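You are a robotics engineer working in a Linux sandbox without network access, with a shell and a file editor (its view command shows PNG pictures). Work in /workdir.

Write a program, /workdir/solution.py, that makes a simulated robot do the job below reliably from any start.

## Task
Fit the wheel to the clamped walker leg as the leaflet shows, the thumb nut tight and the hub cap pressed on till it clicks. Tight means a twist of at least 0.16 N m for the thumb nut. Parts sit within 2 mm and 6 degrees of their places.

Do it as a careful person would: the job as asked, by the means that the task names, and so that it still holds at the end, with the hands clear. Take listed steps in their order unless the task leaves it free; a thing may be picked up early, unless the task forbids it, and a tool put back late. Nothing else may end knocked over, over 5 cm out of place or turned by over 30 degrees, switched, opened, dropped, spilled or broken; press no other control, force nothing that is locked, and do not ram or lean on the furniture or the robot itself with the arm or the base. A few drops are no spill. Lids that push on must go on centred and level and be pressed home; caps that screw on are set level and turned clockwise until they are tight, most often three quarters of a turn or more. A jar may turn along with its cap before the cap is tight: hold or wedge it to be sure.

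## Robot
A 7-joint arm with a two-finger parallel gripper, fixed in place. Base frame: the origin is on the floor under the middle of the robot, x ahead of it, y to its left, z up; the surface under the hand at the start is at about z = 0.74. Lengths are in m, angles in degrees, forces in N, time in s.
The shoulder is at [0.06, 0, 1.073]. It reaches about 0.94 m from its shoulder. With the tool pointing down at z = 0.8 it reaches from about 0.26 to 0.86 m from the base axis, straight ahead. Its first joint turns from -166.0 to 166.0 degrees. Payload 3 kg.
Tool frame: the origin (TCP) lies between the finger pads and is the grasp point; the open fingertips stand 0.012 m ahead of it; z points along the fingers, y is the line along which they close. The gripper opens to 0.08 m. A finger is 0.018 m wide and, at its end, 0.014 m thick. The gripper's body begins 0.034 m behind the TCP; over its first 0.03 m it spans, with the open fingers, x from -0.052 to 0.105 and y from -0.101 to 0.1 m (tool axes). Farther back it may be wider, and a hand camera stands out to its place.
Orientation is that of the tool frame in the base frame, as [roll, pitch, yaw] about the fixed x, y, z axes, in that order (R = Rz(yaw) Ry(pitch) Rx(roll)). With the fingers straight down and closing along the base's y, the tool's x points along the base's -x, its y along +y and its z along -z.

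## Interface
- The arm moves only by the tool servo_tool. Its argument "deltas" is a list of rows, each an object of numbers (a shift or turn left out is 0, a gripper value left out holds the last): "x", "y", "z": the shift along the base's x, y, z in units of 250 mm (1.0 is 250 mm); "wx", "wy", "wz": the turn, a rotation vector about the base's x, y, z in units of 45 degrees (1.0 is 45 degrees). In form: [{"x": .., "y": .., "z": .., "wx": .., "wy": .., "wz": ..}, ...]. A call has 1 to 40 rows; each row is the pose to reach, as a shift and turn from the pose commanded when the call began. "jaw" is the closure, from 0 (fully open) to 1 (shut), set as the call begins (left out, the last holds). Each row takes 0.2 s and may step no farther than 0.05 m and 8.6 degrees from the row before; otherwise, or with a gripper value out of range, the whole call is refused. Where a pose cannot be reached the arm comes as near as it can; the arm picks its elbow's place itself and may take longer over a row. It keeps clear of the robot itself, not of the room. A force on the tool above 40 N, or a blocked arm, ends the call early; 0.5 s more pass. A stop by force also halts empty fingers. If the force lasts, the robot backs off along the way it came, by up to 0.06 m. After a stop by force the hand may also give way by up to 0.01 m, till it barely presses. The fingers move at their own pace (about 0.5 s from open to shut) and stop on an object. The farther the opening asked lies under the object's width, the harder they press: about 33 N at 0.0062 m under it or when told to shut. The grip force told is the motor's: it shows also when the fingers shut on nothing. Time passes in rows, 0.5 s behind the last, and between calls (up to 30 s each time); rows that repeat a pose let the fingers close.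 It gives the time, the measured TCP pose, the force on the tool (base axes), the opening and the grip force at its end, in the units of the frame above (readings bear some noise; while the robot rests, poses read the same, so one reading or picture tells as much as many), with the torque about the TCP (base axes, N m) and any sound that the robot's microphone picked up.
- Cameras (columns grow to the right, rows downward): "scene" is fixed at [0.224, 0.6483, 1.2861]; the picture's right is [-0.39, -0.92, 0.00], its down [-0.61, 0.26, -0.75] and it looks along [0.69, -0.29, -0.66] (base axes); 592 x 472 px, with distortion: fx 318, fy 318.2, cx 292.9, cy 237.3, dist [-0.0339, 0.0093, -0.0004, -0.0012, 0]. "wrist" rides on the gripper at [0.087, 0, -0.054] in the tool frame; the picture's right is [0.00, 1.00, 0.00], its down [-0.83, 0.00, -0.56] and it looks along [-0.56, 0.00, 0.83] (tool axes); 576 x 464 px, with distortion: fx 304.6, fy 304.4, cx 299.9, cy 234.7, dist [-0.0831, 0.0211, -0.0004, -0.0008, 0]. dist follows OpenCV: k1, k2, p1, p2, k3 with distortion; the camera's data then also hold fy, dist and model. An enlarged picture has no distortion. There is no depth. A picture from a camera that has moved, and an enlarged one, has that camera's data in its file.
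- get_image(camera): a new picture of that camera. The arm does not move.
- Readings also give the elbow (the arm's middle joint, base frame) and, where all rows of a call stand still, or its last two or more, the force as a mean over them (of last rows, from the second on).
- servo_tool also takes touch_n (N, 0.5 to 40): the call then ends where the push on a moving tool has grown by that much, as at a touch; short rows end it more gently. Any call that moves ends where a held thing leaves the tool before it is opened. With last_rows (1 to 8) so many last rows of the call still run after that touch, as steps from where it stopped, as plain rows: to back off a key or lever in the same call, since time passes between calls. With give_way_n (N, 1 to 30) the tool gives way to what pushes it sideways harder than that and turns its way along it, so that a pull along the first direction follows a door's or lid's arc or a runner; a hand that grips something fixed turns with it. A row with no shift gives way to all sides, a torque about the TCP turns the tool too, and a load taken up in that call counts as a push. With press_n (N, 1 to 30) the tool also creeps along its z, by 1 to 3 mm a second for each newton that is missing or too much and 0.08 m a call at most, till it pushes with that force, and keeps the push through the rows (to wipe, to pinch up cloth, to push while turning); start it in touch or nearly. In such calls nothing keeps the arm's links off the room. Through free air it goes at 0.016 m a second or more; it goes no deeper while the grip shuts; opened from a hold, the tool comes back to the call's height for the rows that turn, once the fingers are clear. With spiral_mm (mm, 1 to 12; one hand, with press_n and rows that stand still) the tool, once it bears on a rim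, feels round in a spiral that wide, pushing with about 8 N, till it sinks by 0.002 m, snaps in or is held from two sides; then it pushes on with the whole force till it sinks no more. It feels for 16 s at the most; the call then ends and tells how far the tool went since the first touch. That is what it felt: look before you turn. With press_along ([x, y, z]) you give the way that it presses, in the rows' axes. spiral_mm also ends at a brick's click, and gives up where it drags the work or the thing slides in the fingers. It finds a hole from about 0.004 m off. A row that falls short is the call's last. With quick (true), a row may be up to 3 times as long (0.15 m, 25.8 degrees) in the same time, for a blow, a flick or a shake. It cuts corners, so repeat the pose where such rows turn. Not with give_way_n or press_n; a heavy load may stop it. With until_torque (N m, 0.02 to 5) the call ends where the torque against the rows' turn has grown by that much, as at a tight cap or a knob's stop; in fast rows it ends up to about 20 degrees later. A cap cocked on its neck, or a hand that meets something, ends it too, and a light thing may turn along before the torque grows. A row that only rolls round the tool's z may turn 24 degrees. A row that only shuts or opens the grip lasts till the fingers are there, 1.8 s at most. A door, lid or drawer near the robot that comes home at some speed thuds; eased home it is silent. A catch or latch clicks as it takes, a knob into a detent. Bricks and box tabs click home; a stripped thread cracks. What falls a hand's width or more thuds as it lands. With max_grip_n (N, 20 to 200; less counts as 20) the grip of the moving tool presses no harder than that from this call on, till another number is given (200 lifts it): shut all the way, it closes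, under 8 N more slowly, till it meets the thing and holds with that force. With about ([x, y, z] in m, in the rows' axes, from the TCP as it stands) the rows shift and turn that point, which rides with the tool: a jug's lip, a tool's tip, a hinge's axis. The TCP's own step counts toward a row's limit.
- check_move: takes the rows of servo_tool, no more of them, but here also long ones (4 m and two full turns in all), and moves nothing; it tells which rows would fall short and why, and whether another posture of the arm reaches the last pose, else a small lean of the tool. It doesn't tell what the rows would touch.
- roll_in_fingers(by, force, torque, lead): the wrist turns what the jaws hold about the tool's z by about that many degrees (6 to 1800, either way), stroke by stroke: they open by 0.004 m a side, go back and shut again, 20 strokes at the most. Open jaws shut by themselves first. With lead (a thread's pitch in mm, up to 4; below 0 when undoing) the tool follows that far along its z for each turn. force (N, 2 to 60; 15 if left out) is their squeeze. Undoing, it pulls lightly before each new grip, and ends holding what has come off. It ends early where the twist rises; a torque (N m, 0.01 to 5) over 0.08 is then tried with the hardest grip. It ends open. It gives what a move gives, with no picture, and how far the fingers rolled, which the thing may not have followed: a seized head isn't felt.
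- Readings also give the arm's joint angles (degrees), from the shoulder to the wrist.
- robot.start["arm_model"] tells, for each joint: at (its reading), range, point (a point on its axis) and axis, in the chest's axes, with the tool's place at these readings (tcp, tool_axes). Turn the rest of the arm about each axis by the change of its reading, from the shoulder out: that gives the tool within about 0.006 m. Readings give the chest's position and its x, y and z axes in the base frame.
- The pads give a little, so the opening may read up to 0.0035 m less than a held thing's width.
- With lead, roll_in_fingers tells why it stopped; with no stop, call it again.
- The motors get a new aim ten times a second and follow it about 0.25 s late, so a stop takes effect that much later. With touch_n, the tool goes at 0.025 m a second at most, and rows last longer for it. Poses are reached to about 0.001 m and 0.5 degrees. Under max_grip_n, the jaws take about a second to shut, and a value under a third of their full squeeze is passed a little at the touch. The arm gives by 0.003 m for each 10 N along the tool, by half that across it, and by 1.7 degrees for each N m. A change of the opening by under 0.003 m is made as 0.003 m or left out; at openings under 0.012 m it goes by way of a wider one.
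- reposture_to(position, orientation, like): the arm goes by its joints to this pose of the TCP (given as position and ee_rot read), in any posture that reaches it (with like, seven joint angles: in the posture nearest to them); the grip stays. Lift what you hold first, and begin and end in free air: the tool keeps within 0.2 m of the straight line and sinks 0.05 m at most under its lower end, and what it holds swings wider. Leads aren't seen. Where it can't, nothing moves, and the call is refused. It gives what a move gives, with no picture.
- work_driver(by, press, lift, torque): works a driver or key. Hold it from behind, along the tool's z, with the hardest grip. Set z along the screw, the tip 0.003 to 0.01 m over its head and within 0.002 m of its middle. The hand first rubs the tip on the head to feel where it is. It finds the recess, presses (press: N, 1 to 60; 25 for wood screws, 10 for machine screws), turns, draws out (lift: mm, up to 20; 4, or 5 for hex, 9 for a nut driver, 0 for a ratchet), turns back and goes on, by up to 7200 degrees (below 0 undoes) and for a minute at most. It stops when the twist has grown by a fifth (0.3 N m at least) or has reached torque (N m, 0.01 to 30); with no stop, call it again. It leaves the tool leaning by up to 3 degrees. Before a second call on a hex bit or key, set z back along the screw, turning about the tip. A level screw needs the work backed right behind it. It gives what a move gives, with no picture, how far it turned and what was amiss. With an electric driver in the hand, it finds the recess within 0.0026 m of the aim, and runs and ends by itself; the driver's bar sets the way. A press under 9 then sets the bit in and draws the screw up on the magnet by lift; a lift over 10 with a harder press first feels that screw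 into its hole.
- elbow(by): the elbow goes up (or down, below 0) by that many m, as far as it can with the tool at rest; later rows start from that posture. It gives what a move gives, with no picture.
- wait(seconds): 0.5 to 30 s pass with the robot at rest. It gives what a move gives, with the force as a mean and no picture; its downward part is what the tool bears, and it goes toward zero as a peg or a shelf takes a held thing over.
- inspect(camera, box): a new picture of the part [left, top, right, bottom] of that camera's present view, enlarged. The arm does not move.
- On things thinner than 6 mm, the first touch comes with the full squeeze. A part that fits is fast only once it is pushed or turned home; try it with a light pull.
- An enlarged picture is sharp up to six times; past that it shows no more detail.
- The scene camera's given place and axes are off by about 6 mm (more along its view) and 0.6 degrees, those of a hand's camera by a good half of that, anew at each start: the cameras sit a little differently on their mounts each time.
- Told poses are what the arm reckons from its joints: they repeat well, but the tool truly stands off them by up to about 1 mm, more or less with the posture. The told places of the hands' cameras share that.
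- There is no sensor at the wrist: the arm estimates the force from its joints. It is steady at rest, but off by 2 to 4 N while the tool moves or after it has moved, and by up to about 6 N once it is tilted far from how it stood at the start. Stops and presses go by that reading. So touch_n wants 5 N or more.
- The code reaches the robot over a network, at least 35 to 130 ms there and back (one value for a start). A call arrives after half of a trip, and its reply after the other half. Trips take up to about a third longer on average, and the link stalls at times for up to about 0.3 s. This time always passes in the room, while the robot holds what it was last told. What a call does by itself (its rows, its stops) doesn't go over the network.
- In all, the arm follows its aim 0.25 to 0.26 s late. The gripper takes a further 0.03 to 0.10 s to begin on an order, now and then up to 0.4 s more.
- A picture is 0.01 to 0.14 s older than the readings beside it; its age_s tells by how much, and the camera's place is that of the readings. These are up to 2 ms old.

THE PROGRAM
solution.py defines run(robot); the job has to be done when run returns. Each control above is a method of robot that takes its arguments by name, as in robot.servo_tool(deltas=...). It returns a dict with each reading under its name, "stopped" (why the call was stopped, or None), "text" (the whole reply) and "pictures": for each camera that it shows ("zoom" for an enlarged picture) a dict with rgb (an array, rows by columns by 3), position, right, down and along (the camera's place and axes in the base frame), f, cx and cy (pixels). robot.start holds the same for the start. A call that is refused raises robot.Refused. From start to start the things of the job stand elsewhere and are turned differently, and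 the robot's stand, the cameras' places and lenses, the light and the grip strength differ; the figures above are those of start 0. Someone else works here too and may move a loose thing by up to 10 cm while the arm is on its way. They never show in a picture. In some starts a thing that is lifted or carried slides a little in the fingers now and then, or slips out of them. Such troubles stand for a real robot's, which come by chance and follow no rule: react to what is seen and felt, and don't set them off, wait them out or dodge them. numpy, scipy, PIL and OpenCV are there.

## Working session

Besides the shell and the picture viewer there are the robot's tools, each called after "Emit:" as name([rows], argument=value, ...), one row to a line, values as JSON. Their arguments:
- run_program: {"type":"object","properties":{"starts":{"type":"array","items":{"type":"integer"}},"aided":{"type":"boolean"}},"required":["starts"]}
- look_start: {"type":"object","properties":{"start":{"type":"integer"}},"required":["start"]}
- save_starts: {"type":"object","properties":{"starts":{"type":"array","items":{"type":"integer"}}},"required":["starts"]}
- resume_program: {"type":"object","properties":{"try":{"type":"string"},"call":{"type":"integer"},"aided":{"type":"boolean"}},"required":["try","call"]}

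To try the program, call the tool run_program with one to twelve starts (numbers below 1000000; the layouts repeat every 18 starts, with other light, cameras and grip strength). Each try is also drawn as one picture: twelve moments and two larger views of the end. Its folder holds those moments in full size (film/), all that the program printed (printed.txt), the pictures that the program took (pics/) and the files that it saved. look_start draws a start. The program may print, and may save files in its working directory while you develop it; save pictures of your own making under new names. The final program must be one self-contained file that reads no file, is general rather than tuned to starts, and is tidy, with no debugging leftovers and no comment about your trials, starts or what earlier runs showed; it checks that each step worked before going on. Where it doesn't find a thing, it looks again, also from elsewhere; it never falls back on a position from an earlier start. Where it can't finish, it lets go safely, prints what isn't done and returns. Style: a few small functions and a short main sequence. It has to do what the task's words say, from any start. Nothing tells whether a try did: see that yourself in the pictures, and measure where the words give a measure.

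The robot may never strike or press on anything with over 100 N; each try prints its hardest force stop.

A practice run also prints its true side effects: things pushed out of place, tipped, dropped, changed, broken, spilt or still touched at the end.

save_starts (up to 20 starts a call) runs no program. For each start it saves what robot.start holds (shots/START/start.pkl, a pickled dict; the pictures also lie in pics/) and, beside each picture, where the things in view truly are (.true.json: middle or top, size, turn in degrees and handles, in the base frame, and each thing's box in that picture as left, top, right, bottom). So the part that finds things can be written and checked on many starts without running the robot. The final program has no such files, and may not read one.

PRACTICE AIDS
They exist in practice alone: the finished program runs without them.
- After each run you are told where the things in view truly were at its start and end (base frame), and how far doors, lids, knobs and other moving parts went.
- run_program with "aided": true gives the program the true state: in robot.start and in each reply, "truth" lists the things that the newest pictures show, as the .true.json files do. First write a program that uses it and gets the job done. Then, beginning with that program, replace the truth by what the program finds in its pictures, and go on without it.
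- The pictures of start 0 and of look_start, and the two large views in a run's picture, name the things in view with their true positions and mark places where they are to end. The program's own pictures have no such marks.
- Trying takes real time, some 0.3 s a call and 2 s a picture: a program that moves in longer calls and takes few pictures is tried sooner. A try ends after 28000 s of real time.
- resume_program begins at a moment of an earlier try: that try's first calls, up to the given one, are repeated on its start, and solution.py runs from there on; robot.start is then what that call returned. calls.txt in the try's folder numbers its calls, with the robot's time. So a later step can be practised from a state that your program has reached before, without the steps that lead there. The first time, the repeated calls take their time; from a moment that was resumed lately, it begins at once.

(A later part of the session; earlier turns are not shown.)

```bash
cd /workdir; cat src/e_hand.py src/f_steps.py
```

```text
# ---------------------------------------------------------------- picking and carrying

Grasp = namedtuple("Grasp", "place yaw lean")
Hold = namedtuple("Hold", "centre axis lean")  # a held part's place and axis in tool axes


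def square_hold(depth):
    """The hold of a part that sits straight in the fingers, its top this far ahead of the TCP."""
    return Hold(np.array([0, 0, depth]), -UP, 0)


def clearance(points, place, axes, opening):
    """The least gap between these points and the hand as it comes straight down to a pose."""
    boxes = list(HAND_BOXES)
    for side in (-1, 1):
        for thick, first, last in ((14 * MM, -8 * MM, FINGERTIP), (27 * MM, -PALM, -8 * MM)):
            inner, outer = sorted(side * (opening / 2 + np.array([0, thick])))
            boxes.append(((-10 * MM, inner, first), (10 * MM, outer, last)))
    local = np.vstack([(points - place - rise * UP) @ axes for rise in np.arange(0, 0.11, 0.02)])
    return min(norm(local - np.clip(local, low, high), axis=1).min(initial=1.0) for low, high in boxes)


def grip_place(bench, part, top, lean):
    """Where the TCP is to grip a part, its fingertips no lower than the surface."""
    tips = FINGERTIP * np.cos(np.radians(lean)) + 9 * MM * np.sin(np.radians(lean))
    return at_height(top, max(top[2] + part.grip, bench.floor_at(top) + tips - 0.5 * MM))


def grasps(bench, part, top, fitted):
    """The grasps of a part that keep the hand clear with these steps done, best first."""
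    points = bench.obstacles(top, fitted)
    points = points[apart(points, top) < 0.17]
    for lean in (0, 8, 16, 24):
        place, options = grip_place(bench, part, top, lean), []
        for swing in range(-130, 131, 10):
            yaw = bench.yaw_within_range(top, bench.yaw + swing)
            axes = pointing_down(yaw, lean)
            if apart(place - WRIST * axes[:, 2], bench.arm.shoulder) < EASY_REACH:
                gap = clearance(points, place, axes, part.width + GRIP_ROOM)
                if gap > 3 * MM:
                    options.append((abs(swing) - 15 * min(gap / MM, 10), yaw))
        yield from (Grasp(place, yaw, lean) for _, yaw in sorted(options))


def plan_grasp(bench, part, top):
    """The best grasp that the arm can reach, or None."""
    for grasp in grasps(bench, part, top, bench.fitted):
        axes = pointing_down(grasp.yaw, grasp.lean)
        if bench.arm.can_reach((grasp.place + LOOK_HEIGHT * UP, axes), (grasp.place, axes)):
            return grasp
    return None


def approach(bench, part, place):
    """Bring the hand over a part said to lie here; gives its sighting and the grasp, or None."""
    for _ in range(3):
        grasp = plan_grasp(bench, part, place)
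        if grasp is None:
            return None
        bench.arm.open_to(part.width + GRIP_ROOM)
        bench.travel(grasp.place + LOOK_HEIGHT * UP, pointing_down(grasp.yaw, grasp.lean))
        seen = bench.look_closely(part, place)
        if seen is None:
            return None
        if apart(seen.centre, place) < 4 * MM:
            return seen, grasp._replace(place=grip_place(bench, part, seen.centre, grasp.lean))
        place = seen.centre
    return None


def search(bench, part):
    """Try the known places of a part, then look over the bench from one spot after another."""
    for viewpoint in (None,) + VIEWPOINTS:
        if viewpoint:
            bench.survey(viewpoint, LOOSE_PARTS if viewpoint is VIEWPOINTS[0] else (part,))
        while bench.places[part]:
            found = approach(bench, part, bench.places[part].pop(0))
            if found:
                return found
    raise Stuck(f"the {part.name} is not to be found where the hand can take it")


def pick(bench, part):
    """Find a part, grip it and lift it; gives how it sits in the fingers."""
    arm = bench.arm
    seen, grasp = search(bench, part)
    arm.settle(grasp.place + 0.025 * UP)
    arm.lower(grasp.place[2], 8, step=4 * MM)
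    if arm.place[2] > grasp.place[2] + 2 * MM:
        raise Missed(f"the fingers met something beside the {part.name}")
    arm.grip(part)
    del bench.places[part][bench.to_fit(part) - 1:]
    if seen.centre[2] - part.height > bench.floor_at(seen.centre) + PEG_HEIGHT / 2:
        bench.pegs.append(seen.centre)
    hold = Hold((seen.centre - arm.place) @ arm.axes * [1, 0, 1], UP @ arm.axes, grasp.lean)
    arm.move(arm.aim + 0.015 * UP, step=5 * MM)
    return hold


def measure_hold(bench, part, hold):
    """Look at how a part sits in the fingers now, in case it has slid."""
    arm = bench.arm
    centre = arm.place + arm.axes @ hold.centre
    view = bench.camera.close_up(centre, part.radius + 8 * MM)
    guesses = [(centre, turn(arm.axes[:, 1], tilt) @ arm.axes @ hold.axis) for tilt in (0, -8, 8, -16, 16)]
    seen = find_part(view, part, guesses, 8 * MM)
    if seen is None:
        return hold
    centre, axis = (seen.centre - arm.place) @ arm.axes * [1, 0, 1], seen.axis @ arm.axes
    ray = unit(centre - bench.camera.offset)  # the picture says least about the distance
    centre = centre + ray * np.clip((hold.centre[0] - centre[0]) / ray[0], -1.2 * MM, 1.2 * MM)
    return Hold(centre, axis if norm(axis - hold.axis) > np.radians(3.5) else hold.axis, hold.lean)


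def carry(bench, part, hold, spot, yaw):
    """Carry a part over a spot and stand it upright there, its top at the spot's height."""
    arm = bench.arm
    bench.travel(at_height(spot, bench.travel_height), pointing_down(yaw, hold.lean))
    hold = measure_hold(bench, part, hold)
    axes = frame_on(arm.aim_axes @ hold.axis).T @ arm.aim_axes
    place = spot - axes @ hold.centre
    arm.move(at_height(place, arm.aim[2]), axes)
    arm.settle(place, axes)
    if apart(arm.place, place) > 3 * MM:
        raise Stuck(f"the arm cannot bring the {part.name} to its place")
    return hold


def let_go(arm, part):
    arm.open_to(part.width + 9 * MM)
    arm.move(arm.aim + 0.02 * UP, step=7 * MM)


def set_aside(bench, part, hold):
    """Put the held part down where there is room for the hand."""
    arm = bench.arm
    spot = bench.free_spot(part, arm.place)
    yaws = (grasp.yaw for grasp in grasps(bench, part, spot, bench.fitted) if grasp.lean >= hold.lean)
    carry(bench, part, hold, spot + 0.025 * UP, next(yaws, bench.yaw))
    arm.lower(arm.aim[2] - 0.026, 6)
    let_go(arm, part)
    bench.places[part].insert(0, spot)


def make_room_for_wheel(bench):
    """Move away the parts that the fitted wheel would hang over."""
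    for part, place in bench.lying():
        if part is not WHEEL and bench.places[part][0] is place:
            grasp = next(grasps(bench, part, place, STEPS[:3]), None)
            if grasp is None or grasp.lean:
                set_aside(bench, part, pick(bench, part))


# ---------------------------------------------------------------- the steps
# Each part has a way to put it on and a way to drive it home. Both tell whether
# it proved as fast as it has to be: the nut by its twist, the cap by its click.

def bring_to_axle(bench, part, clear):
    """Fetch a part and hold it upright over the axle, its underside this far over the tip."""
    hold = pick(bench, part)
    if part is NUT and hold.lean:
        set_aside(bench, part, hold)
        hold = pick(bench, part)
    return carry(bench, part, hold, bench.axle + (part.height + clear) * UP, bench.yaw)


def thread_on(arm, z):
    """Lower the held part along the axle to this height of the TCP, easing it off any catch."""
    start = arm.aim
    for nudge in np.vstack([0.7 * MM * circle(4), 1.3 * MM * circle(6)]):
        arm.lower(z, 9)
        if arm.place[2] < z + 1.5 * MM:
            return True
        arm.move(arm.aim + 3 * MM * UP)
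        arm.settle(at_height(start + nudge, arm.aim[2]))
    return False


def slide_on(bench, step):
    """Take a part down the axle as far as the fingers can go, and let it go."""
    arm, part = bench.arm, step.part
    bring_to_axle(bench, part, 4 * MM)
    over_top = arm.aim[2] - (bench.axle[2] + part.height + 4 * MM)
    lowest = bench.axle[2] - PALM + 5 * MM
    if WHEEL_STEP in bench.fitted:
        lowest = bench.axle[2] + WHEEL_STEP.seat + FINGERTIP + 1.5 * MM
    thread_on(arm, max(bench.axle[2] + step.seat + over_top, lowest))
    if arm.place[2] - over_top - part.height > bench.axle[2] - 4 * MM:
        set_aside(bench, part, square_hold(over_top))
        raise Missed(f"the {step.name} would not go over the axle's tip")
    let_go(arm, part)
    return True


def push_home(bench, step, height):
    """Straddle the axle with the fingertips and press a hanging part down level, twice crosswise."""
    arm = bench.arm
    arm.open_to(13 * MM)
    for swing in (60, 0):
        axes = pointing_down(bench.yaw_within_range(bench.axle, bench.yaw + swing))
        arm.settle(bench.axle + (max(step.seat + height, -0.02) + FINGERTIP + 8 * MM) * UP, axes)
        start = arm.aim
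        arm.lower(bench.axle[2] + max(step.seat + FINGERTIP - 5 * MM, 4 * MM - PALM), 9)
        arm.move(start, step=0.02)
    return True


def twists_while_turning(arm, angle):
    """Turn the tool clockwise in small steps; gives the torque read at each."""
    twists = []
    for _ in range(round(angle / 3)):
        arm.move(arm.aim, turn(UP, -3) @ arm.aim_axes, rest=1)
        twists.append(arm.reply["wrist_torque"][2])
    return twists


def turn_nut_home(bench, place):
    """Turn the nut on till the fingers slide round it; gives the twist that it stands."""
    arm = bench.arm
    arm.settle(place, pointing_down(bench.yaw_within_range(place, bench.yaw - 40) + 90))
    unloaded = np.mean(twists_while_turning(arm, 21))
    arm.grip(NUT, NUT_GRIP_N)
    twists = twists_while_turning(arm, 69)
    arm.open_to(NUT.width + GRIP_ROOM)
    return np.convolve(twists, np.ones(3) / 3, "valid").max() - unloaded


def tighten(bench):
    """Run the started nut down its thread; tells whether it proved tight."""
    arm = bench.arm
    for _ in range(7):
        arm.holding = None
        arm.read(arm.robot.roll_in_fingers(by=720, force=15, torque=1.4 * TIGHT_NM, lead=THREAD_PITCH_MM))
        arm.aim_here()
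        place = at_height(bench.axle, arm.place[2])
        if arm.reply["stopped"] and turn_nut_home(bench, place) > 1.4 * TIGHT_NM:
            return True
        arm.settle(place, pointing_down(bench.yaw))
    return False


def screw_on(bench, step):
    """Set the nut level on the thread with a light push and screw it down."""
    arm = bench.arm
    bring_to_axle(bench, NUT, 4 * MM)
    arm.lower(arm.aim[2] - 10 * MM, 5, step=1 * MM)
    arm.follow([(arm.aim, arm.aim_axes)] * 8, press_n=5)
    return tighten(bench)


def screw_home(bench, step, height):
    bench.arm.open_to(NUT.width + GRIP_ROOM)
    bench.arm.settle(bench.axle + (step.seat + height + NUT.grip) * UP, pointing_down(bench.yaw))
    return tighten(bench)


def press_till_click(arm, reach):
    """Go down to a touch within reach and press harder and harder; tells whether a click was heard."""
    arm.lower(arm.aim[2] - reach, 5)
    for _ in range(16):
        if "heard: snap" in arm.reply["text"] or arm.force[2] > 32:
            break
        arm.move(arm.aim - 1.4 * MM * UP, rest=1)
    clicked = "heard: snap" in arm.reply["text"]
    arm.move(arm.place, arm.aim_axes)
    return clicked


def press_on(bench, step):
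    """Set the cap on the nut, centred and level, and press it till it clicks."""
    bring_to_axle(bench, CAP, 8 * MM)
    clicked = press_till_click(bench.arm, 12 * MM)
    let_go(bench.arm, CAP)
    return clicked


def press_home(bench, step, height):
    bench.arm.open_to(13 * MM)
    bench.arm.settle(bench.axle + (step.seat + height + FINGERTIP + 8 * MM) * UP, pointing_down(bench.yaw))
    return press_till_click(bench.arm, 10 * MM)


def do_step(bench, step):
    """Put a part on, and work it home till it is seen on its seat and proved fast."""
    put_on, drive_home = {NUT: (screw_on, screw_home), CAP: (press_on, press_home)}.get(
        step.part, (slide_on, push_home))
    height = None
    for _ in range(8):
        try:
            if step is WHEEL_STEP and height is None:
                make_room_for_wheel(bench)
            fast = put_on(bench, step) if height is None else drive_home(bench, step, height)
        except Missed as trouble:
            print(f"Another attempt is needed: {trouble}.")
            fast = step.part not in FASTENERS
        height = bench.height_on_axle(step)
        if height is None:
            bench.survey()
        elif fast and abs(height) < SEAT_TOLERANCE:
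            bench.fitted.append(step)
            return
    raise Stuck(f"the {step.name} would not go home")


def withdraw(bench):
    """Leave what is still held on the axle or on the board, and take the hand clear."""
    arm, part = bench.arm, bench.arm.holding
    with suppress(Missed, arm.robot.Refused):
        if part and apart(arm.place, bench.axle) < AXLE_RADIUS and arm.place[2] < bench.axle[2] + part.height:
            let_go(arm, part)
        elif part:
            set_aside(bench, part, square_hold(part.grip))
    arm.move(at_height(arm.aim, max(arm.aim[2], bench.travel_height + 0.08)), step=0.025)


def run(robot):
    bench = Bench(Arm(robot))
    try:
        bench.find_board()
        bench.calibrate_camera()
        bench.find_axle()
        bench.survey()
        for step in STEPS:
            do_step(bench, step)
        print("The wheel is fitted, the thumb nut is tight and the hub cap has clicked on.")
    except (Stuck, robot.Refused) as trouble:
        undone = [step.name for step in STEPS if step not in bench.fitted]
        print(f"Stopped: {trouble}. Not fitted: {', '.join(undone)}.")
    withdraw(bench)
```

View /workdir/runs/028_start3019/film.png

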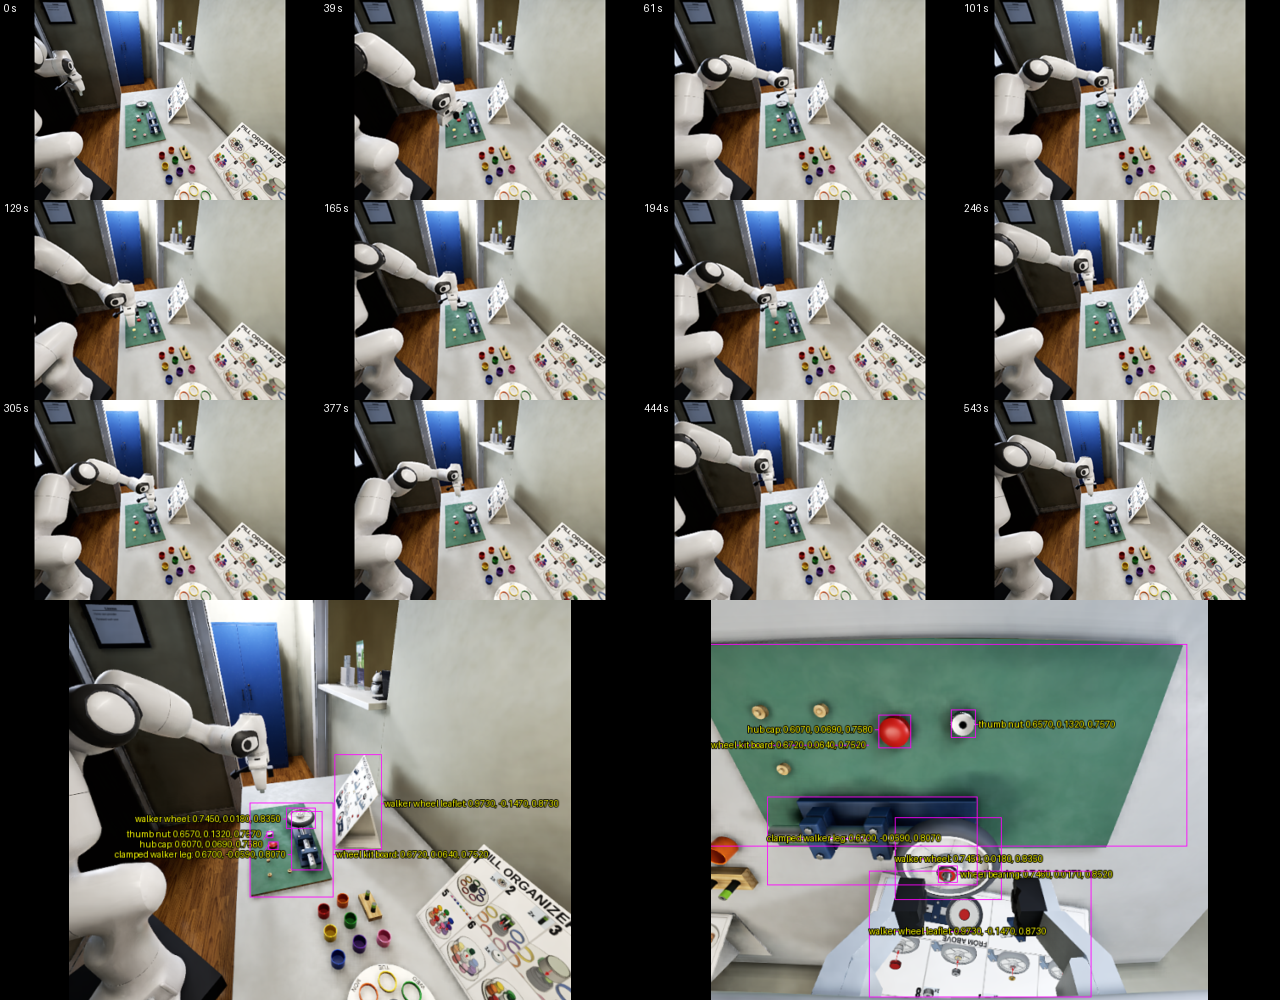

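```bash
cd /workdir; cut -c1-160 runs/028_start3019/calls.txt | sed -n 50,260p; ls runs/028_start3019/pics/*.png | xargs -n1 basename | tr '\n' ' '; cat pics.py mont.py
```

```text
50 95.4 s servo_tool
51 97.2 s servo_tool
52 98.8 s servo_tool
53 98.8 s inspect
54 101.2 s servo_tool
55 102.4 s servo_tool
56 106.2 s servo_tool
57 108.6 s servo_tool
58 109.8 s servo_tool
59 111.0 s servo_tool
60 112.2 s servo_tool
61 113.2 s servo_tool
62 113.3 s inspect
63 115.0 s check_move
64 116.2 s servo_tool
65 118.6 s servo_tool
66 120.0 s servo_tool
67 120.1 s inspect
68 122.0 s servo_tool
69 124.0 s servo_tool
70 125.8 s servo_tool
71 127.2 s servo_tool
72 129.0 s servo_tool
73 131.6 s servo_tool
74 131.7 s inspect
75 133.4 s servo_tool
76 134.6 s servo_tool
77 138.4 s servo_tool
78 140.5 s servo_tool
79 141.9 s servo_tool
80 143.1 s servo_tool
81 144.2 s servo_tool
82 145.2 s servo_tool
83 145.3 s inspect
84 147.9 s check_move
85 149.0 s servo_tool
86 150.8 s servo_tool
87 152.2 s servo_tool
88 152.3 s inspect
89 154.2 s servo_tool
90 156.2 s servo_tool
91 158.0 s servo_tool
92 159.4 s servo_tool
93 161.6 s servo_tool
94 163.4 s servo_tool
95 163.6 s inspect
96 165.5 s servo_tool
97 167.3 s servo_tool
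98 171.0 s servo_tool
99 172.2 s servo_tool
100 173.4 s servo_tool
101 174.7 s check_move
102 175.7 s servo_tool
103 177.4 s servo_tool
104 178.8 s servo_tool
105 180.2 s servo_tool
106 180.3 s inspect
107 182.2 s servo_tool
108 184.6 s servo_tool
109 186.3 s servo_tool
110 187.7 s servo_tool
111 189.7 s servo_tool
112 190.7 s servo_tool
113 190.8 s inspect
114 192.5 s servo_tool
115 194.3 s servo_tool
116 197.7 s servo_tool
117 198.9 s servo_tool
118 200.1 s servo_tool
119 200.2 s check_move
120 201.4 s servo_tool
121 203.2 s servo_tool
122 205.1 s servo_tool
123 206.5 s servo_tool
124 206.6 s inspect
125 209.2 s servo_tool
126 211.1 s servo_tool
127 212.9 s servo_tool
128 214.3 s servo_tool
129 215.5 s servo_tool
130 216.7 s servo_tool
131 217.9 s servo_tool
132 219.9 s servo_tool
133 219.9 s inspect
134 224.0 s servo_tool
135 224.1 s inspect
136 228.0 s servo_tool
137 228.1 s inspect
138 228.2 s inspect
139 228.3 s inspect
140 228.4 s inspect
141 228.5 s inspect
142 228.6 s inspect
143 245.6 s check_move
144 246.6 s servo_tool
145 249.1 s servo_tool
146 250.5 s servo_tool
147 250.6 s inspect
148 253.1 s servo_tool
149 255.1 s servo_tool
150 256.9 s servo_tool
151 258.3 s servo_tool
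152 259.9 s servo_tool
153 261.9 s servo_tool
154 262.0 s inspect
155 265.1 s servo_tool
156 266.3 s servo_tool
157 270.1 s servo_tool
158 272.7 s servo_tool
159 273.9 s servo_tool
160 275.1 s servo_tool
161 276.1 s servo_tool
162 277.3 s servo_tool
163 277.4 s inspect
164 281.0 s check_move
165 282.2 s servo_tool
166 284.4 s servo_tool
167 285.8 s servo_tool
168 285.9 s inspect
169 287.7 s servo_tool
170 289.7 s servo_tool
171 291.5 s servo_tool
172 292.9 s servo_tool
173 294.8 s servo_tool
174 297.8 s servo_tool
175 297.9 s inspect
176 300.5 s servo_tool
177 301.7 s servo_tool
178 303.9 s servo_tool
179 305.0 s servo_tool
180 306.2 s servo_tool
181 307.2 s servo_tool
182 308.2 s servo_tool
183 308.3 s inspect
184 309.5 s check_move
185 310.8 s servo_tool
186 313.0 s servo_tool
187 314.4 s servo_tool
188 314.5 s inspect
189 316.5 s servo_tool
190 318.5 s servo_tool
191 320.2 s servo_tool
192 321.7 s servo_tool
193 323.4 s servo_tool
194 325.6 s servo_tool
195 325.7 s inspect
196 327.6 s servo_tool
197 328.8 s servo_tool
198 330.0 s servo_tool
199 332.1 s servo_tool
200 332.9 s servo_tool
201 334.1 s servo_tool
202 335.2 s servo_tool
203 336.9 s servo_tool
204 337.7 s servo_tool
205 338.9 s servo_tool
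206 340.1 s servo_tool
207 341.8 s servo_tool
208 342.6 s servo_tool
209 343.8 s servo_tool
210 344.9 s servo_tool
211 346.7 s servo_tool
212 347.5 s servo_tool
213 348.6 s servo_tool
214 350.3 s servo_tool
215 351.1 s servo_tool
216 352.3 s servo_tool
217 354.0 s servo_tool
218 354.8 s servo_tool
219 356.0 s servo_tool
220 357.7 s servo_tool
221 358.5 s servo_tool
222 359.6 s servo_tool
223 361.3 s servo_tool
224 362.1 s servo_tool
225 363.2 s servo_tool
226 364.4 s servo_tool
227 366.3 s servo_tool
228 367.1 s servo_tool
229 368.2 s servo_tool
230 369.9 s servo_tool
231 370.7 s servo_tool
232 371.9 s servo_tool
233 373.1 s servo_tool
234 374.8 s servo_tool
235 374.9 s inspect
236 376.9 s servo_tool
237 378.7 s servo_tool
238 379.9 s servo_tool
239 381.1 s servo_tool
240 384.5 s servo_tool
241 385.6 s servo_tool
242 386.8 s servo_tool
243 388.6 s servo_tool
244 390.4 s servo_tool
245 390.5 s inspect
246 393.3 s servo_tool
247 393.4 s inspect
248 396.2 s servo_tool
249 396.3 s inspect
250 396.4 s inspect
251 396.5 s inspect
252 396.6 s inspect
253 396.7 s inspect
254 396.8 s inspect
255 407.4 s check_move
256 408.4 s servo_tool
257 410.5 s servo_tool
258 411.9 s servo_tool
259 412.0 s inspect
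260 412.8 s check_move
000_scene.png 000_wrist.png 002_wrist.png 005_zoom.png 006_zoom.png 007_zoom.png 008_zoom.png 009_zoom.png 010_zoom.png 013_zoom.png 016_zoom.png 021_zoom.png 026_zoom.png 031_zoom.png 036_zoom.png 038_zoom.png 041_zoom.png 043_zoom.png 044_zoom.png 045_zoom.png 046_zoom.png 047_zoom.png 048_zoom.png 054_zoom.png 063_zoom.png 074_zoom.png 080_zoom.png 089_zoom.png 099_zoom.png 105_zoom.png 113_zoom.png 126_zoom.png 134_zoom.png 147_zoom.png 157_zoom.png 159_zoom.png 161_zoom.png 162_zoom.png 164_zoom.png 165_zoom.png 166_zoom.png 167_zoom.png 173_zoom.png 181_zoom.png 191_zoom.png 196_zoom.png 204_zoom.png 213_zoom.png 218_zoom.png 226_zoom.png 268_zoom.png 279_zoom.png 281_zoom.png 283_zoom.png 284_zoom.png 285_zoom.png 286_zoom.png 287_zoom.png 288_zoom.png 294_zoom.png 300_zoom.png 308_zoom.png 310_zoom.png 312_zoom.png 313_zoom.png 314_zoom.png 315_zoom.png 316_zoom.png 317_zoom.png 323_zoom.png 329_zoom.png 336_zoom.png 339_zoom.png 341_zoom.png 342_zoom.png 343_zoom.png 344_zoom.png 345_zoom.png 346_zoom.png 348_zoom.png 349_zoom.png 350_zoom.png 351_zoom.png 352_zoom.png 353_zoom.png 355_zoom.png 356_zoom.png 357_zoom.png 358_zoom.png 359_zoom.png 360_zoom.png 363_zoom.png 364_zoom.png 365_zoom.png 366_zoom.png 367_zoom.png 368_zoom.png 370_zoom.png 371_zoom.png 372_zoom.png 373_zoom.png 374_zoom.png 375_zoom.png 380_zoom.png 383_zoom.png 384_zoom.png 385_zoom.png 387_zoom.png 388_zoom.png 389_zoom.png 391_zoom.png 392_zoom.png 393_zoom.png 394_zoom.png 395_zoom.png 396_zoom.png 398_zoom.png 399_zoom.png 400_zoom.png 401_zoom.png 402_zoom.png 403_zoom.png 408_zoom.png import sys,pickle,cv2,numpy as np
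L=pickle.load(open(f'runs/{sys.argv[1]}/log.pkl','rb'))
ims=[]
for i in map(int,sys.argv[3:]):
    im=cv2.imdecode(L[i]['pic']['rgb'],1)[...,::-1].copy()
    cv2.putText(im,f"{i} {L[i]['tag']}",(5,18),0,.55,(0,255,255),1); ims.append(cv2.resize(im,(480,387)))
c=int(sys.argv[2])
while len(ims)%c: ims.append(ims[0]*0)
cv2.imwrite('/tmp/m.png',np.vstack([np.hstack(ims[i:i+c]) for i in range(0,len(ims),c)]))
import sys, cv2, numpy as np
def mont(files, out, cols=2, scale=1.0):
    ims=[cv2.imread(f) if isinstance(f,str) else f for f in files]
    ims=[cv2.resize(i,None,fx=scale,fy=scale,interpolation=cv2.INTER_AREA if scale<1 else cv2.INTER_CUBIC) for i in ims]
    h=max(i.shape[0] for i in ims); w=max(i.shape[1] for i in ims)
    rows=(len(ims)+cols-1)//cols
    M=np.zeros((rows*h,cols*w,3),np.uint8)
    for k,i in enumerate(ims):
        M[k//cols*h:k//cols*h+i.shape[0],k%cols*w:k%cols*w+i.shape[1]]=i
    cv2.imwrite(out,M)
if __name__=='__main__':
    mont(sys.argv[4:],sys.argv[1],int(sys.argv[2]),float(sys.argv[3]))
```

```bash
cd /workdir; cat > lab.py <<'E'
import sys,cv2,numpy as np,glob
run=sys.argv[1]; c=int(sys.argv[2]); ims=[]
for i in sys.argv[3:]:
    f=glob.glob(f'runs/{run}/pics/{int(i):03d}_*.png')[0]
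    im=cv2.resize(cv2.imread(f),(480,387)); cv2.putText(im,i,(5,18),0,.6,(0,255,255),2); ims.append(im)
while len(ims)%c: ims.append(ims[0]*0)
cv2.imwrite('/tmp/m.png',np.vstack([np.hstack(ims[i:i+c]) for i in range(0,len(ims),c)]))
E
python3 lab.py 028_start3019 4 191 196 204 213 218 226 268 279 281 294 300 308 310 323 329 336
```

```text
(no output)
```

View /tmp/m.png

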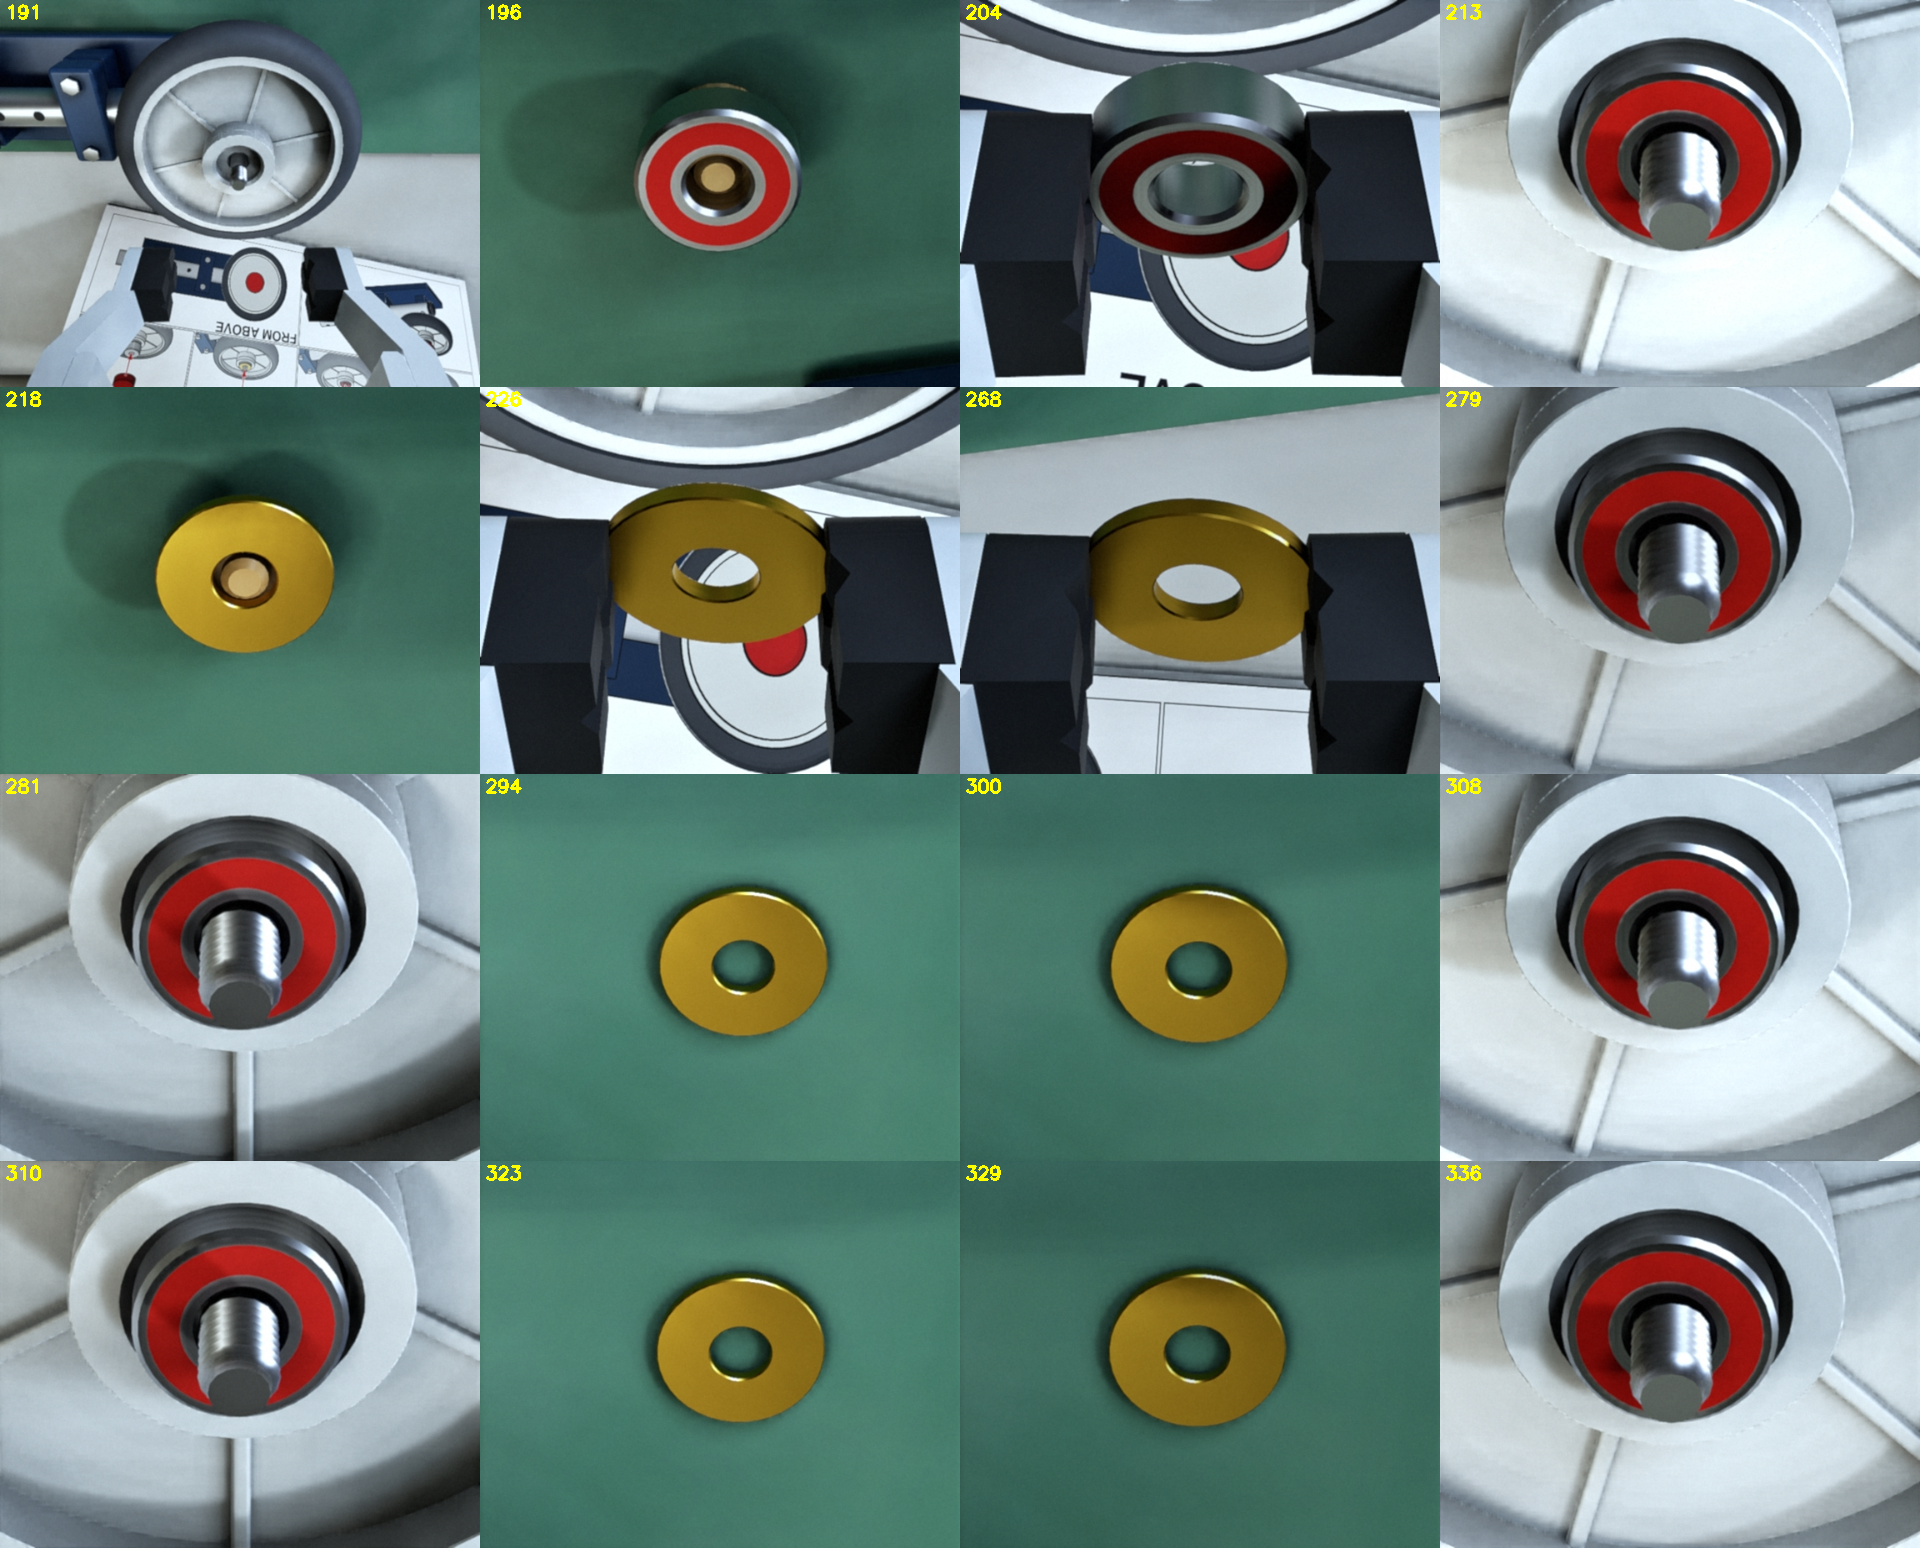

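```bash
cd /workdir; cp solution.py /tmp/solution_final_v2.py; cp solution.py src_v2/solution_built.py; cat build.sh; cat src/dev.py; ./build.sh; cat src/b_vision.py
```

```text
#!/bin/sh
cd /workdir
cat src/a_head.py src/b_vision.py src/c_arm.py src/d_bench.py src/e_hand.py src/f_steps.py > final.py
if [ "$1" = final ]; then cp final.py solution.py; else cat final.py src/dev.py > solution.py; fi
python3 -m pyflakes final.py 2>/dev/null; python3 -c "import solution"; wc -l final.py


# ---- development logging
import pickle as _pk, time as _tm, functools as _ft
np.set_printoptions(precision=4, suppress=True, linewidth=200)
TAG=['start']; _LOG=[]; _ARM=[None]; _J=[]
def _t(): return f"[{_ARM[0].reply['t']:6.1f}]" if _ARM[0] else ''
def _f(x):
    if isinstance(x,Part) or isinstance(x,Step): return x.name
    if isinstance(x,Sighting): return f"S({np.round(x.centre,4)} tilt {tilt_of(x.axis):.1f} q{x.quality:.2f})"
    if isinstance(x,Hold): return f"H({np.round(x.centre*1000,1)} ax {np.round(np.degrees(x.axis[:2]),1)} lean {x.lean})"
    if isinstance(x,Grasp): return f"G({np.round(x.place,4)} yaw {x.yaw:.0f} lean {x.lean})"
    if isinstance(x,(Bench,Arm,View,Camera)): return ''
    if isinstance(x,tuple): return ' '.join(map(_f,x))
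    if isinstance(x,(float,np.floating)): return f'{x:.4f}'
    if isinstance(x,np.ndarray): return str(np.round(x,4))
    return str(x)
def _trace(owner,name,after=None,args=True):
    f=owner[name] if isinstance(owner,dict) else getattr(owner,name)
    @_ft.wraps(f)
    def g(*a,**k):
        old=TAG[0]; TAG[0]=name+':'+' '.join(x.name for x in a if isinstance(x,(Part,Step)))
        try: r=f(*a,**k)
        finally: TAG[0]=old
        print(_t(),name,_f(a) if args else '','->',_f(r),after(*a) if after else '')
        return r
    if isinstance(owner,dict): owner[name]=g
    else: setattr(owner,name,g)
_view0=Camera.view
def _view(self, picture):
    v=_view0(self,picture)
    if picture is not self.lens:
        _LOG.append(dict(tag=TAG[0],pic={k:(x if k!='rgb' else cv2.imencode('.png',x)[1]) for k,x in dict(picture).items()},place=v.place,axes=v.axes,p=self.arm.place,R=self.arm.axes,t=self.arm.reply['t'],calls=[]))
    return v
Camera.view=_view
_find0=find_part
def find_part(view,part,guesses,half,*a,**k):
    r=_find0(view,part,guesses,half,*a,**k)
    _LOG[-1]['calls'].append((part.name,guesses,half,a,None if r is None else tuple(r)))
    if r is None: print(_t(),'   NOT SEEN',part.name,TAG[0],'pic',len(_LOG)-1)
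    elif not TAG[0].startswith(('look_c','calib','sight')): print(_t(),'   seen',_f(r),'pic',len(_LOG)-1)
    return r
_read0=Arm.read
def _read(self,reply):
    _read0(self,reply); _ARM[0]=self
    txt=reply.get('text','')
    _J.append((reply['t'],*reply['position'],*reply['ee_rot'],*reply['joint angles'],*reply['elbow']))
    extra=[l for l in txt.split('\n') if l.startswith(('heard','stopped','strokes')) or 'short by' in l or 'out of reach' in l]
    if extra: print(_t(),'   !',' | '.join(l.split(';')[0].replace('the force on the tool changed by as much as was asked','touch') for l in extra)[:200],self.place,self.force,self.opening)
Arm.read=_read
_trace(Bench,'find_board',lambda b:f'{b.board} yaw {b.yaw:.1f}')
_trace(Bench,'survey',lambda b,*a:'; '.join(f'{p.name} {np.round(np.array(v)[:,:2],3).tolist()}' for p,v in b.places.items() if v))
_trace(Bench,'calibrate_camera',lambda b:f'{b.camera.offset} {b.board}')
_trace(Bench,'find_axle',lambda b:f'{b.axle}')
_trace(Bench,'look_closely')
_trace(Bench,'height_on_axle',lambda b,*a:f'axle {b.axle}')
_G=globals()
_trace(_G,'plan_grasp')
_trace(_G,'measure_hold')
_trace(_G,'set_aside',lambda b,p,*a:f'{b.places[p][0]}')
_trace(_G,'thread_on',lambda a,*x:f'{a.place} {a.force}')
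_trace(_G,'push_home')
_trace(_G,'turn_nut_home')
_trace(_G,'twists_while_turning',lambda a,*x:f'grip {a.reply["grasp_force"]}')
_run0=run
import builtins as _b
_OUT=[]
def print(*a):
    s=' '.join(map(str,a)); _OUT.append(s)
    if not s.startswith('['): _b.print(_t(),s)
def run(robot):
    t=_tm.time()
    try: _run0(robot)
    finally:
        open('trace.txt','w').write('\n'.join(_OUT)+'\n')
        np.save('joints.npy',np.array(_J)); _pk.dump(_LOG,open('log.pkl','wb')); print('pictures',len(_LOG),'cpu',round(_tm.process_time(),1),'wall',round(_tm.time()-t))
1064 final.py
# ---------------------------------------------------------------- pictures

Sighting = namedtuple("Sighting", "centre axis quality")


def camera_pose(picture):
    axes = np.column_stack([picture["right"], picture["down"], picture["along"]])
    return np.array(picture["position"], float), Rotation.from_matrix(axes).as_matrix()


class View:
    """A picture with its lens and the camera's place and axes."""

    def __init__(self, picture, place, axes):
        self.rgb = picture["rgb"]
        self.place, self.axes = place, axes
        self.focal = np.array([picture["f"], picture.get("fy", picture["f"])])
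        self.middle = np.array([picture["cx"], picture["cy"]])
        self.distortion = np.array(picture.get("dist", np.zeros(5)), float)

    def pixels(self, points):
        """Where points fall in the picture; far outside if they are beside or behind it."""
        local = (points - self.place) @ self.axes
        flat = local[..., :2] / np.maximum(local[..., 2:], 1e-6)
        x, y = flat[..., :1], flat[..., 1:]
        r2 = np.minimum(x * x + y * y, 3.0)
        k1, k2, p1, p2, k3 = self.distortion
        skew = np.concatenate([2 * p1 * x * y + p2 * (r2 + 2 * x * x),
                               2 * p2 * x * y + p1 * (r2 + 2 * y * y)], -1)
        bent = flat * (1 + r2 * (k1 + r2 * (k2 + r2 * k3))) + skew
        return np.where(r2 < 3.0, bent * self.focal + self.middle, -1e3)

    def on_plane(self, pixels, point, normal):
        """Where pixels of an enlarged (undistorted) picture meet a plane."""
        rays = np.column_stack([(pixels - self.middle) / self.focal, np.ones(len(pixels))]) @ self.axes.T
        return self.place + rays * ((point - self.place) @ normal / (rays @ normal))[:, None]

    def colours(self, points):
        """The colours at a grid of points, NaN outside the picture."""
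        pixels = self.pixels(points).astype(np.float32)
        rgb = self.rgb.astype(np.float32)
        steps = norm(np.diff(pixels[len(pixels) // 2], axis=0), axis=-1)
        blur = 0.35 * float(np.clip(np.median(steps), 2.0, 10.0))
        return cv2.remap(cv2.GaussianBlur(rgb, (0, 0), blur), pixels[..., 0], pixels[..., 1],
                         cv2.INTER_LINEAR, borderValue=(np.nan,) * 3)


def plane_grid(centre, frame, half, step):
    """A grid of points on the plane through centre that the frame's x and y span."""
    nx, ny = np.round(np.broadcast_to(half, 2) / step).astype(int)
    x, y = np.meshgrid(np.arange(-nx, nx + 1) * step, np.arange(-ny, ny + 1) * step)
    return centre + x[..., None] * frame[:, 0] + y[..., None] * frame[:, 1]


def mosaic(views, points):
    """The colours at a grid of points, each from the first view that shows it."""
    colours = views[0].colours(points)
    for view in views[1:]:
        colours = np.where(np.isnan(colours), view.colours(points), colours)
    return colours


def greenness(rgb):
    return np.nan_to_num((rgb[..., 1] - np.maximum(rgb[..., 0], rgb[..., 2])) / (rgb[..., 1] + 15))


def band_colour(views, part, centre, axis):
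    """The median colour of the part's coloured band, were it at this place."""
    points = centre + circle(60, axis)[:, None] * np.linspace(*part.band, 12)[:, None]
    colours = mosaic(views, points).reshape(-1, 3)
    colours = colours[~np.isnan(colours[:, 0])]
    return np.median(colours, axis=0) if len(colours) else np.array([0.0, 255.0, 0.0])


def has_colour(part, rgb):
    red, green, blue = rgb + 8
    neutral = 0.85 < red / green < 1.35 and 0.6 < blue / green < 1.2
    return {"red": red > 1.5 * max(green, blue),
            "brass": 0.85 < red / green < 1.9 and (blue < 0.6 * green or green > 200),  # or in a glare
            "grey": neutral,
            "black": neutral and green < 130}[part.colour]


def edge_directions(colours):
    """Each pixel's edge direction as a doubled angle, of length 1 at a clear edge and 0 at none."""
    smooth = cv2.GaussianBlur(np.sqrt(colours + 4), (5, 5), 0.8)
    gy, gx = np.gradient(smooth, axis=(0, 1))
    xx, yy, xy = (gx * gx).sum(-1), (gy * gy).sum(-1), (gx * gy).sum(-1)
    return [np.nan_to_num(f / (xx + yy + 0.03)) for f in (xx - yy, 2 * xy)]


def ring_match(directions, radius, towards=None):
    """How well a circle of this radius in pixels (or its half towards a side) fits round each pixel."""
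    size = int(radius) + 3
    y, x = np.mgrid[-size:size + 1, -size:size + 1]
    weight = np.exp(-((np.hypot(x, y) - radius) / 0.9) ** 2)
    if towards is not None:
        weight = weight * (x * towards[0] + y * towards[1] > 0.3 * radius)
    angle = 2 * np.arctan2(y, x)
    return sum(cv2.filter2D(field, -1, (weight * wave / weight.sum()).astype(np.float32),
                            borderType=cv2.BORDER_CONSTANT)
               for field, wave in zip(directions, (np.cos(angle), np.sin(angle))))


def ring_scores(views, rings, centre, frame, half, step):
    """Places on a grid round centre, and how well the rings fit at each in views from one spot."""
    margin = int(max(ring.radius for ring in rings) / step) + 4
    grid = plane_grid(centre, frame, np.add(half, margin * step), step)
    towards = unit((views[0].place - centre) @ frame[:, :2])
    directions = {depth: edge_directions(mosaic(views, grid - depth * frame[:, 2]))
                  for depth in {ring.depth for ring in rings}}
    scores = np.mean([ring_match(directions[ring.depth], ring.radius / step, towards if ring.near else None)
                      for ring in rings], axis=0)
    inner = np.s_[margin:-margin, margin:-margin]
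    return grid[inner], scores[inner]


def peaks(places, scores, least, spacing):
    """The local bests of a score map, best first, as (score, place)."""
    best = (scores >= cv2.dilate(scores, np.ones((spacing, spacing)))) & (scores > least)
    return sorted(zip(scores[best], places[best]), key=lambda peak: -peak[0])


def ring_edges(view, ring, centre, axis, window, axle=None):
    """The pixels of the strongest edge within a window along a ring, and how many were sought."""
    spokes = circle(90, axis)
    middle = centre - ring.depth * axis
    towards = view.place - middle
    towards = unit(towards - (towards @ axis) * axis)
    shown = spokes @ towards > 0.3 if ring.near else np.ones(len(spokes), bool)
    if axle is not None and middle[2] < axle[2] - MM:
        aside = np.abs(spokes @ np.cross(axis, towards)) * ring.radius
        shown &= (spokes @ towards > 0) | (aside > 1.6 * AXLE_RADIUS)
    spokes = spokes[shown]
    offsets = np.linspace(-window, window, 25)
    colours = view.colours(middle + spokes[:, None] * (ring.radius + offsets)[:, None])
    slope = norm(np.gradient(np.sqrt(colours + 4), offsets, axis=1), axis=-1)
    inside = ~np.isnan(slope).any(1)
    spokes, slope = spokes[inside], slope[inside] + 1e-9
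    weight = (slope / slope.max(1, keepdims=True)) ** 8
    radii = ring.radius + weight @ offsets / weight.sum(1)
    clear = (slope.max(1) * 2 * window > 0.35) & (np.abs(slope.argmax(1) - 12) < 11)
    return view.pixels(middle + spokes[clear] * radii[clear, None]), len(spokes)


def ring_misfit(view, ring, pixels, centre, axis):
    middle = centre - ring.depth * axis
    return norm(view.on_plane(pixels, middle, axis) - middle, axis=1) - ring.radius


def fit_rings(views, rings, centre, axis, leeway=(3 * MM, 3.0), axle=None):
    """Refine a rough place and axis, each loosely held within its leeway, to the rings' edges."""
    frame = frame_on(axis)
    pairs = [(view, ring) for view in views for ring in rings]
    fine = [max(0.1 * MM, 0.005 * ring.radius) for _, ring in pairs]

    def pose(x):
        return centre + x[:3] * leeway[0], unit(frame @ [*np.radians(x[3:] * leeway[1]), 1.0])

    def misfits(x):
        return np.concatenate([ring_misfit(view, ring, pixels, *pose(x)) / scale
                               for (view, ring), (pixels, _), scale in zip(pairs, edges, fine)])

    x = np.zeros(5)
    for width in (7, 5, 4, 4):
        edges = [ring_edges(view, ring, *pose(x), width * scale, axle)
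                 for (view, ring), scale in zip(pairs, fine)]
        x = least_squares(lambda x: np.r_[np.arcsinh(misfits(x) * 2) / 2, x], x, max_nfev=20).x
    sought = max(sum(count for _, count in edges), 60 * len(views))
    return Sighting(*pose(x), np.sum(np.abs(misfits(x)) < 1.0) / sought)


def find_part(view, part, guesses, half, axle=None):
    """The best fit of a part within half of any guessed (place, axis), or None."""
    step = np.clip(part.radius / 45, 0.25 * MM, 0.5 * MM)
    rough = []
    for centre, axis in guesses:
        found = peaks(*ring_scores([view], part.rings, centre, frame_on(axis), half, step), 0.15, 9)
        rough += [(score, place, axis) for score, place in found[:2]]
    rough.sort(key=lambda guess: -guess[0])
    fits = [fit_rings([view], part.rings, place, axis, axle=axle) for _, place, axis in rough[:3]]
    least = 0.28 if part is WHEEL else 0.41  # the hub's edges are faint
    fits = [fit for fit in fits
            if fit.quality > least and has_colour(part, band_colour([view], part, fit.centre, fit.axis))]
    return max(fits, key=lambda fit: fit.quality, default=None)


def spot_parts(views, part, centre, frame, half):
    """The places, likeliest first, where a part may lie on a level plane."""
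    rings = [ring for ring in part.rings if not ring.near]
    step = 1 * MM if part is WHEEL else 0.6 * MM
    found = peaks(*ring_scores(views, rings, centre, frame, half, step), 0.6, 15)
    return [place for _, place in found[:30] if has_colour(part, band_colour(views, part, place, UP))]
```

Emit:
run_program(starts=[3019])

```text
start 3019: the program ran to its end; ended at 439 s after 288 calls; force stops 0; side effects: none; picture: runs/029_start3019/film.png
truly, at the start (base frame, m): spacer sleeve middle [0.731, 0.102, 0.756], turned -27.0 degrees; wheel bearing middle [0.477, -0.025, 0.759], turned -135.0 degrees; walker wheel middle [0.844, 0.196, 0.766], turned -112.0 degrees; wheel bearing middle [0.53, -0.078, 0.759], turned -135.0 degrees; brass washer middle [0.53, 0.028, 0.758], turned -135.0 degrees; thumb nut middle [0.674, 0.11, 0.755], turned 135.0 degrees; hub cap middle [0.642, 0.071, 0.757], turned 136.0 degrees
truly, at the end (base frame, m): walker wheel middle [0.746, 0.017, 0.834], turned -114.0 degrees; wheel bearing middle [0.746, 0.017, 0.849], turned -125.0 degrees; brass washer middle [0.908, 0.173, 0.75], turned -58.0 degrees; thumb nut middle [0.657, 0.133, 0.755], turned 144.0 degrees; hub cap middle [0.607, 0.069, 0.757], turned 162.0 degrees; wheel kit board middle [0.672, 0.064, 0.75], turned -135.0 degrees; clamped walker leg middle [0.67, -0.058, 0.806], turned -135.0 degrees; walker wheel leaflet middle [0.973, -0.147, 0.873], turned -152.0 degrees
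[ 215.9] Another attempt is needed: the wheel is not in the fingers.
[ 340.4] Another attempt is needed: the washer is not in the fingers.
[ 435.2] Stopped: the washer is not to be found where the hand can take it. Not fitted: washer, thumb nut, hub cap.
[ 438.6] pictures 102 cpu 136.0 wall 369
```

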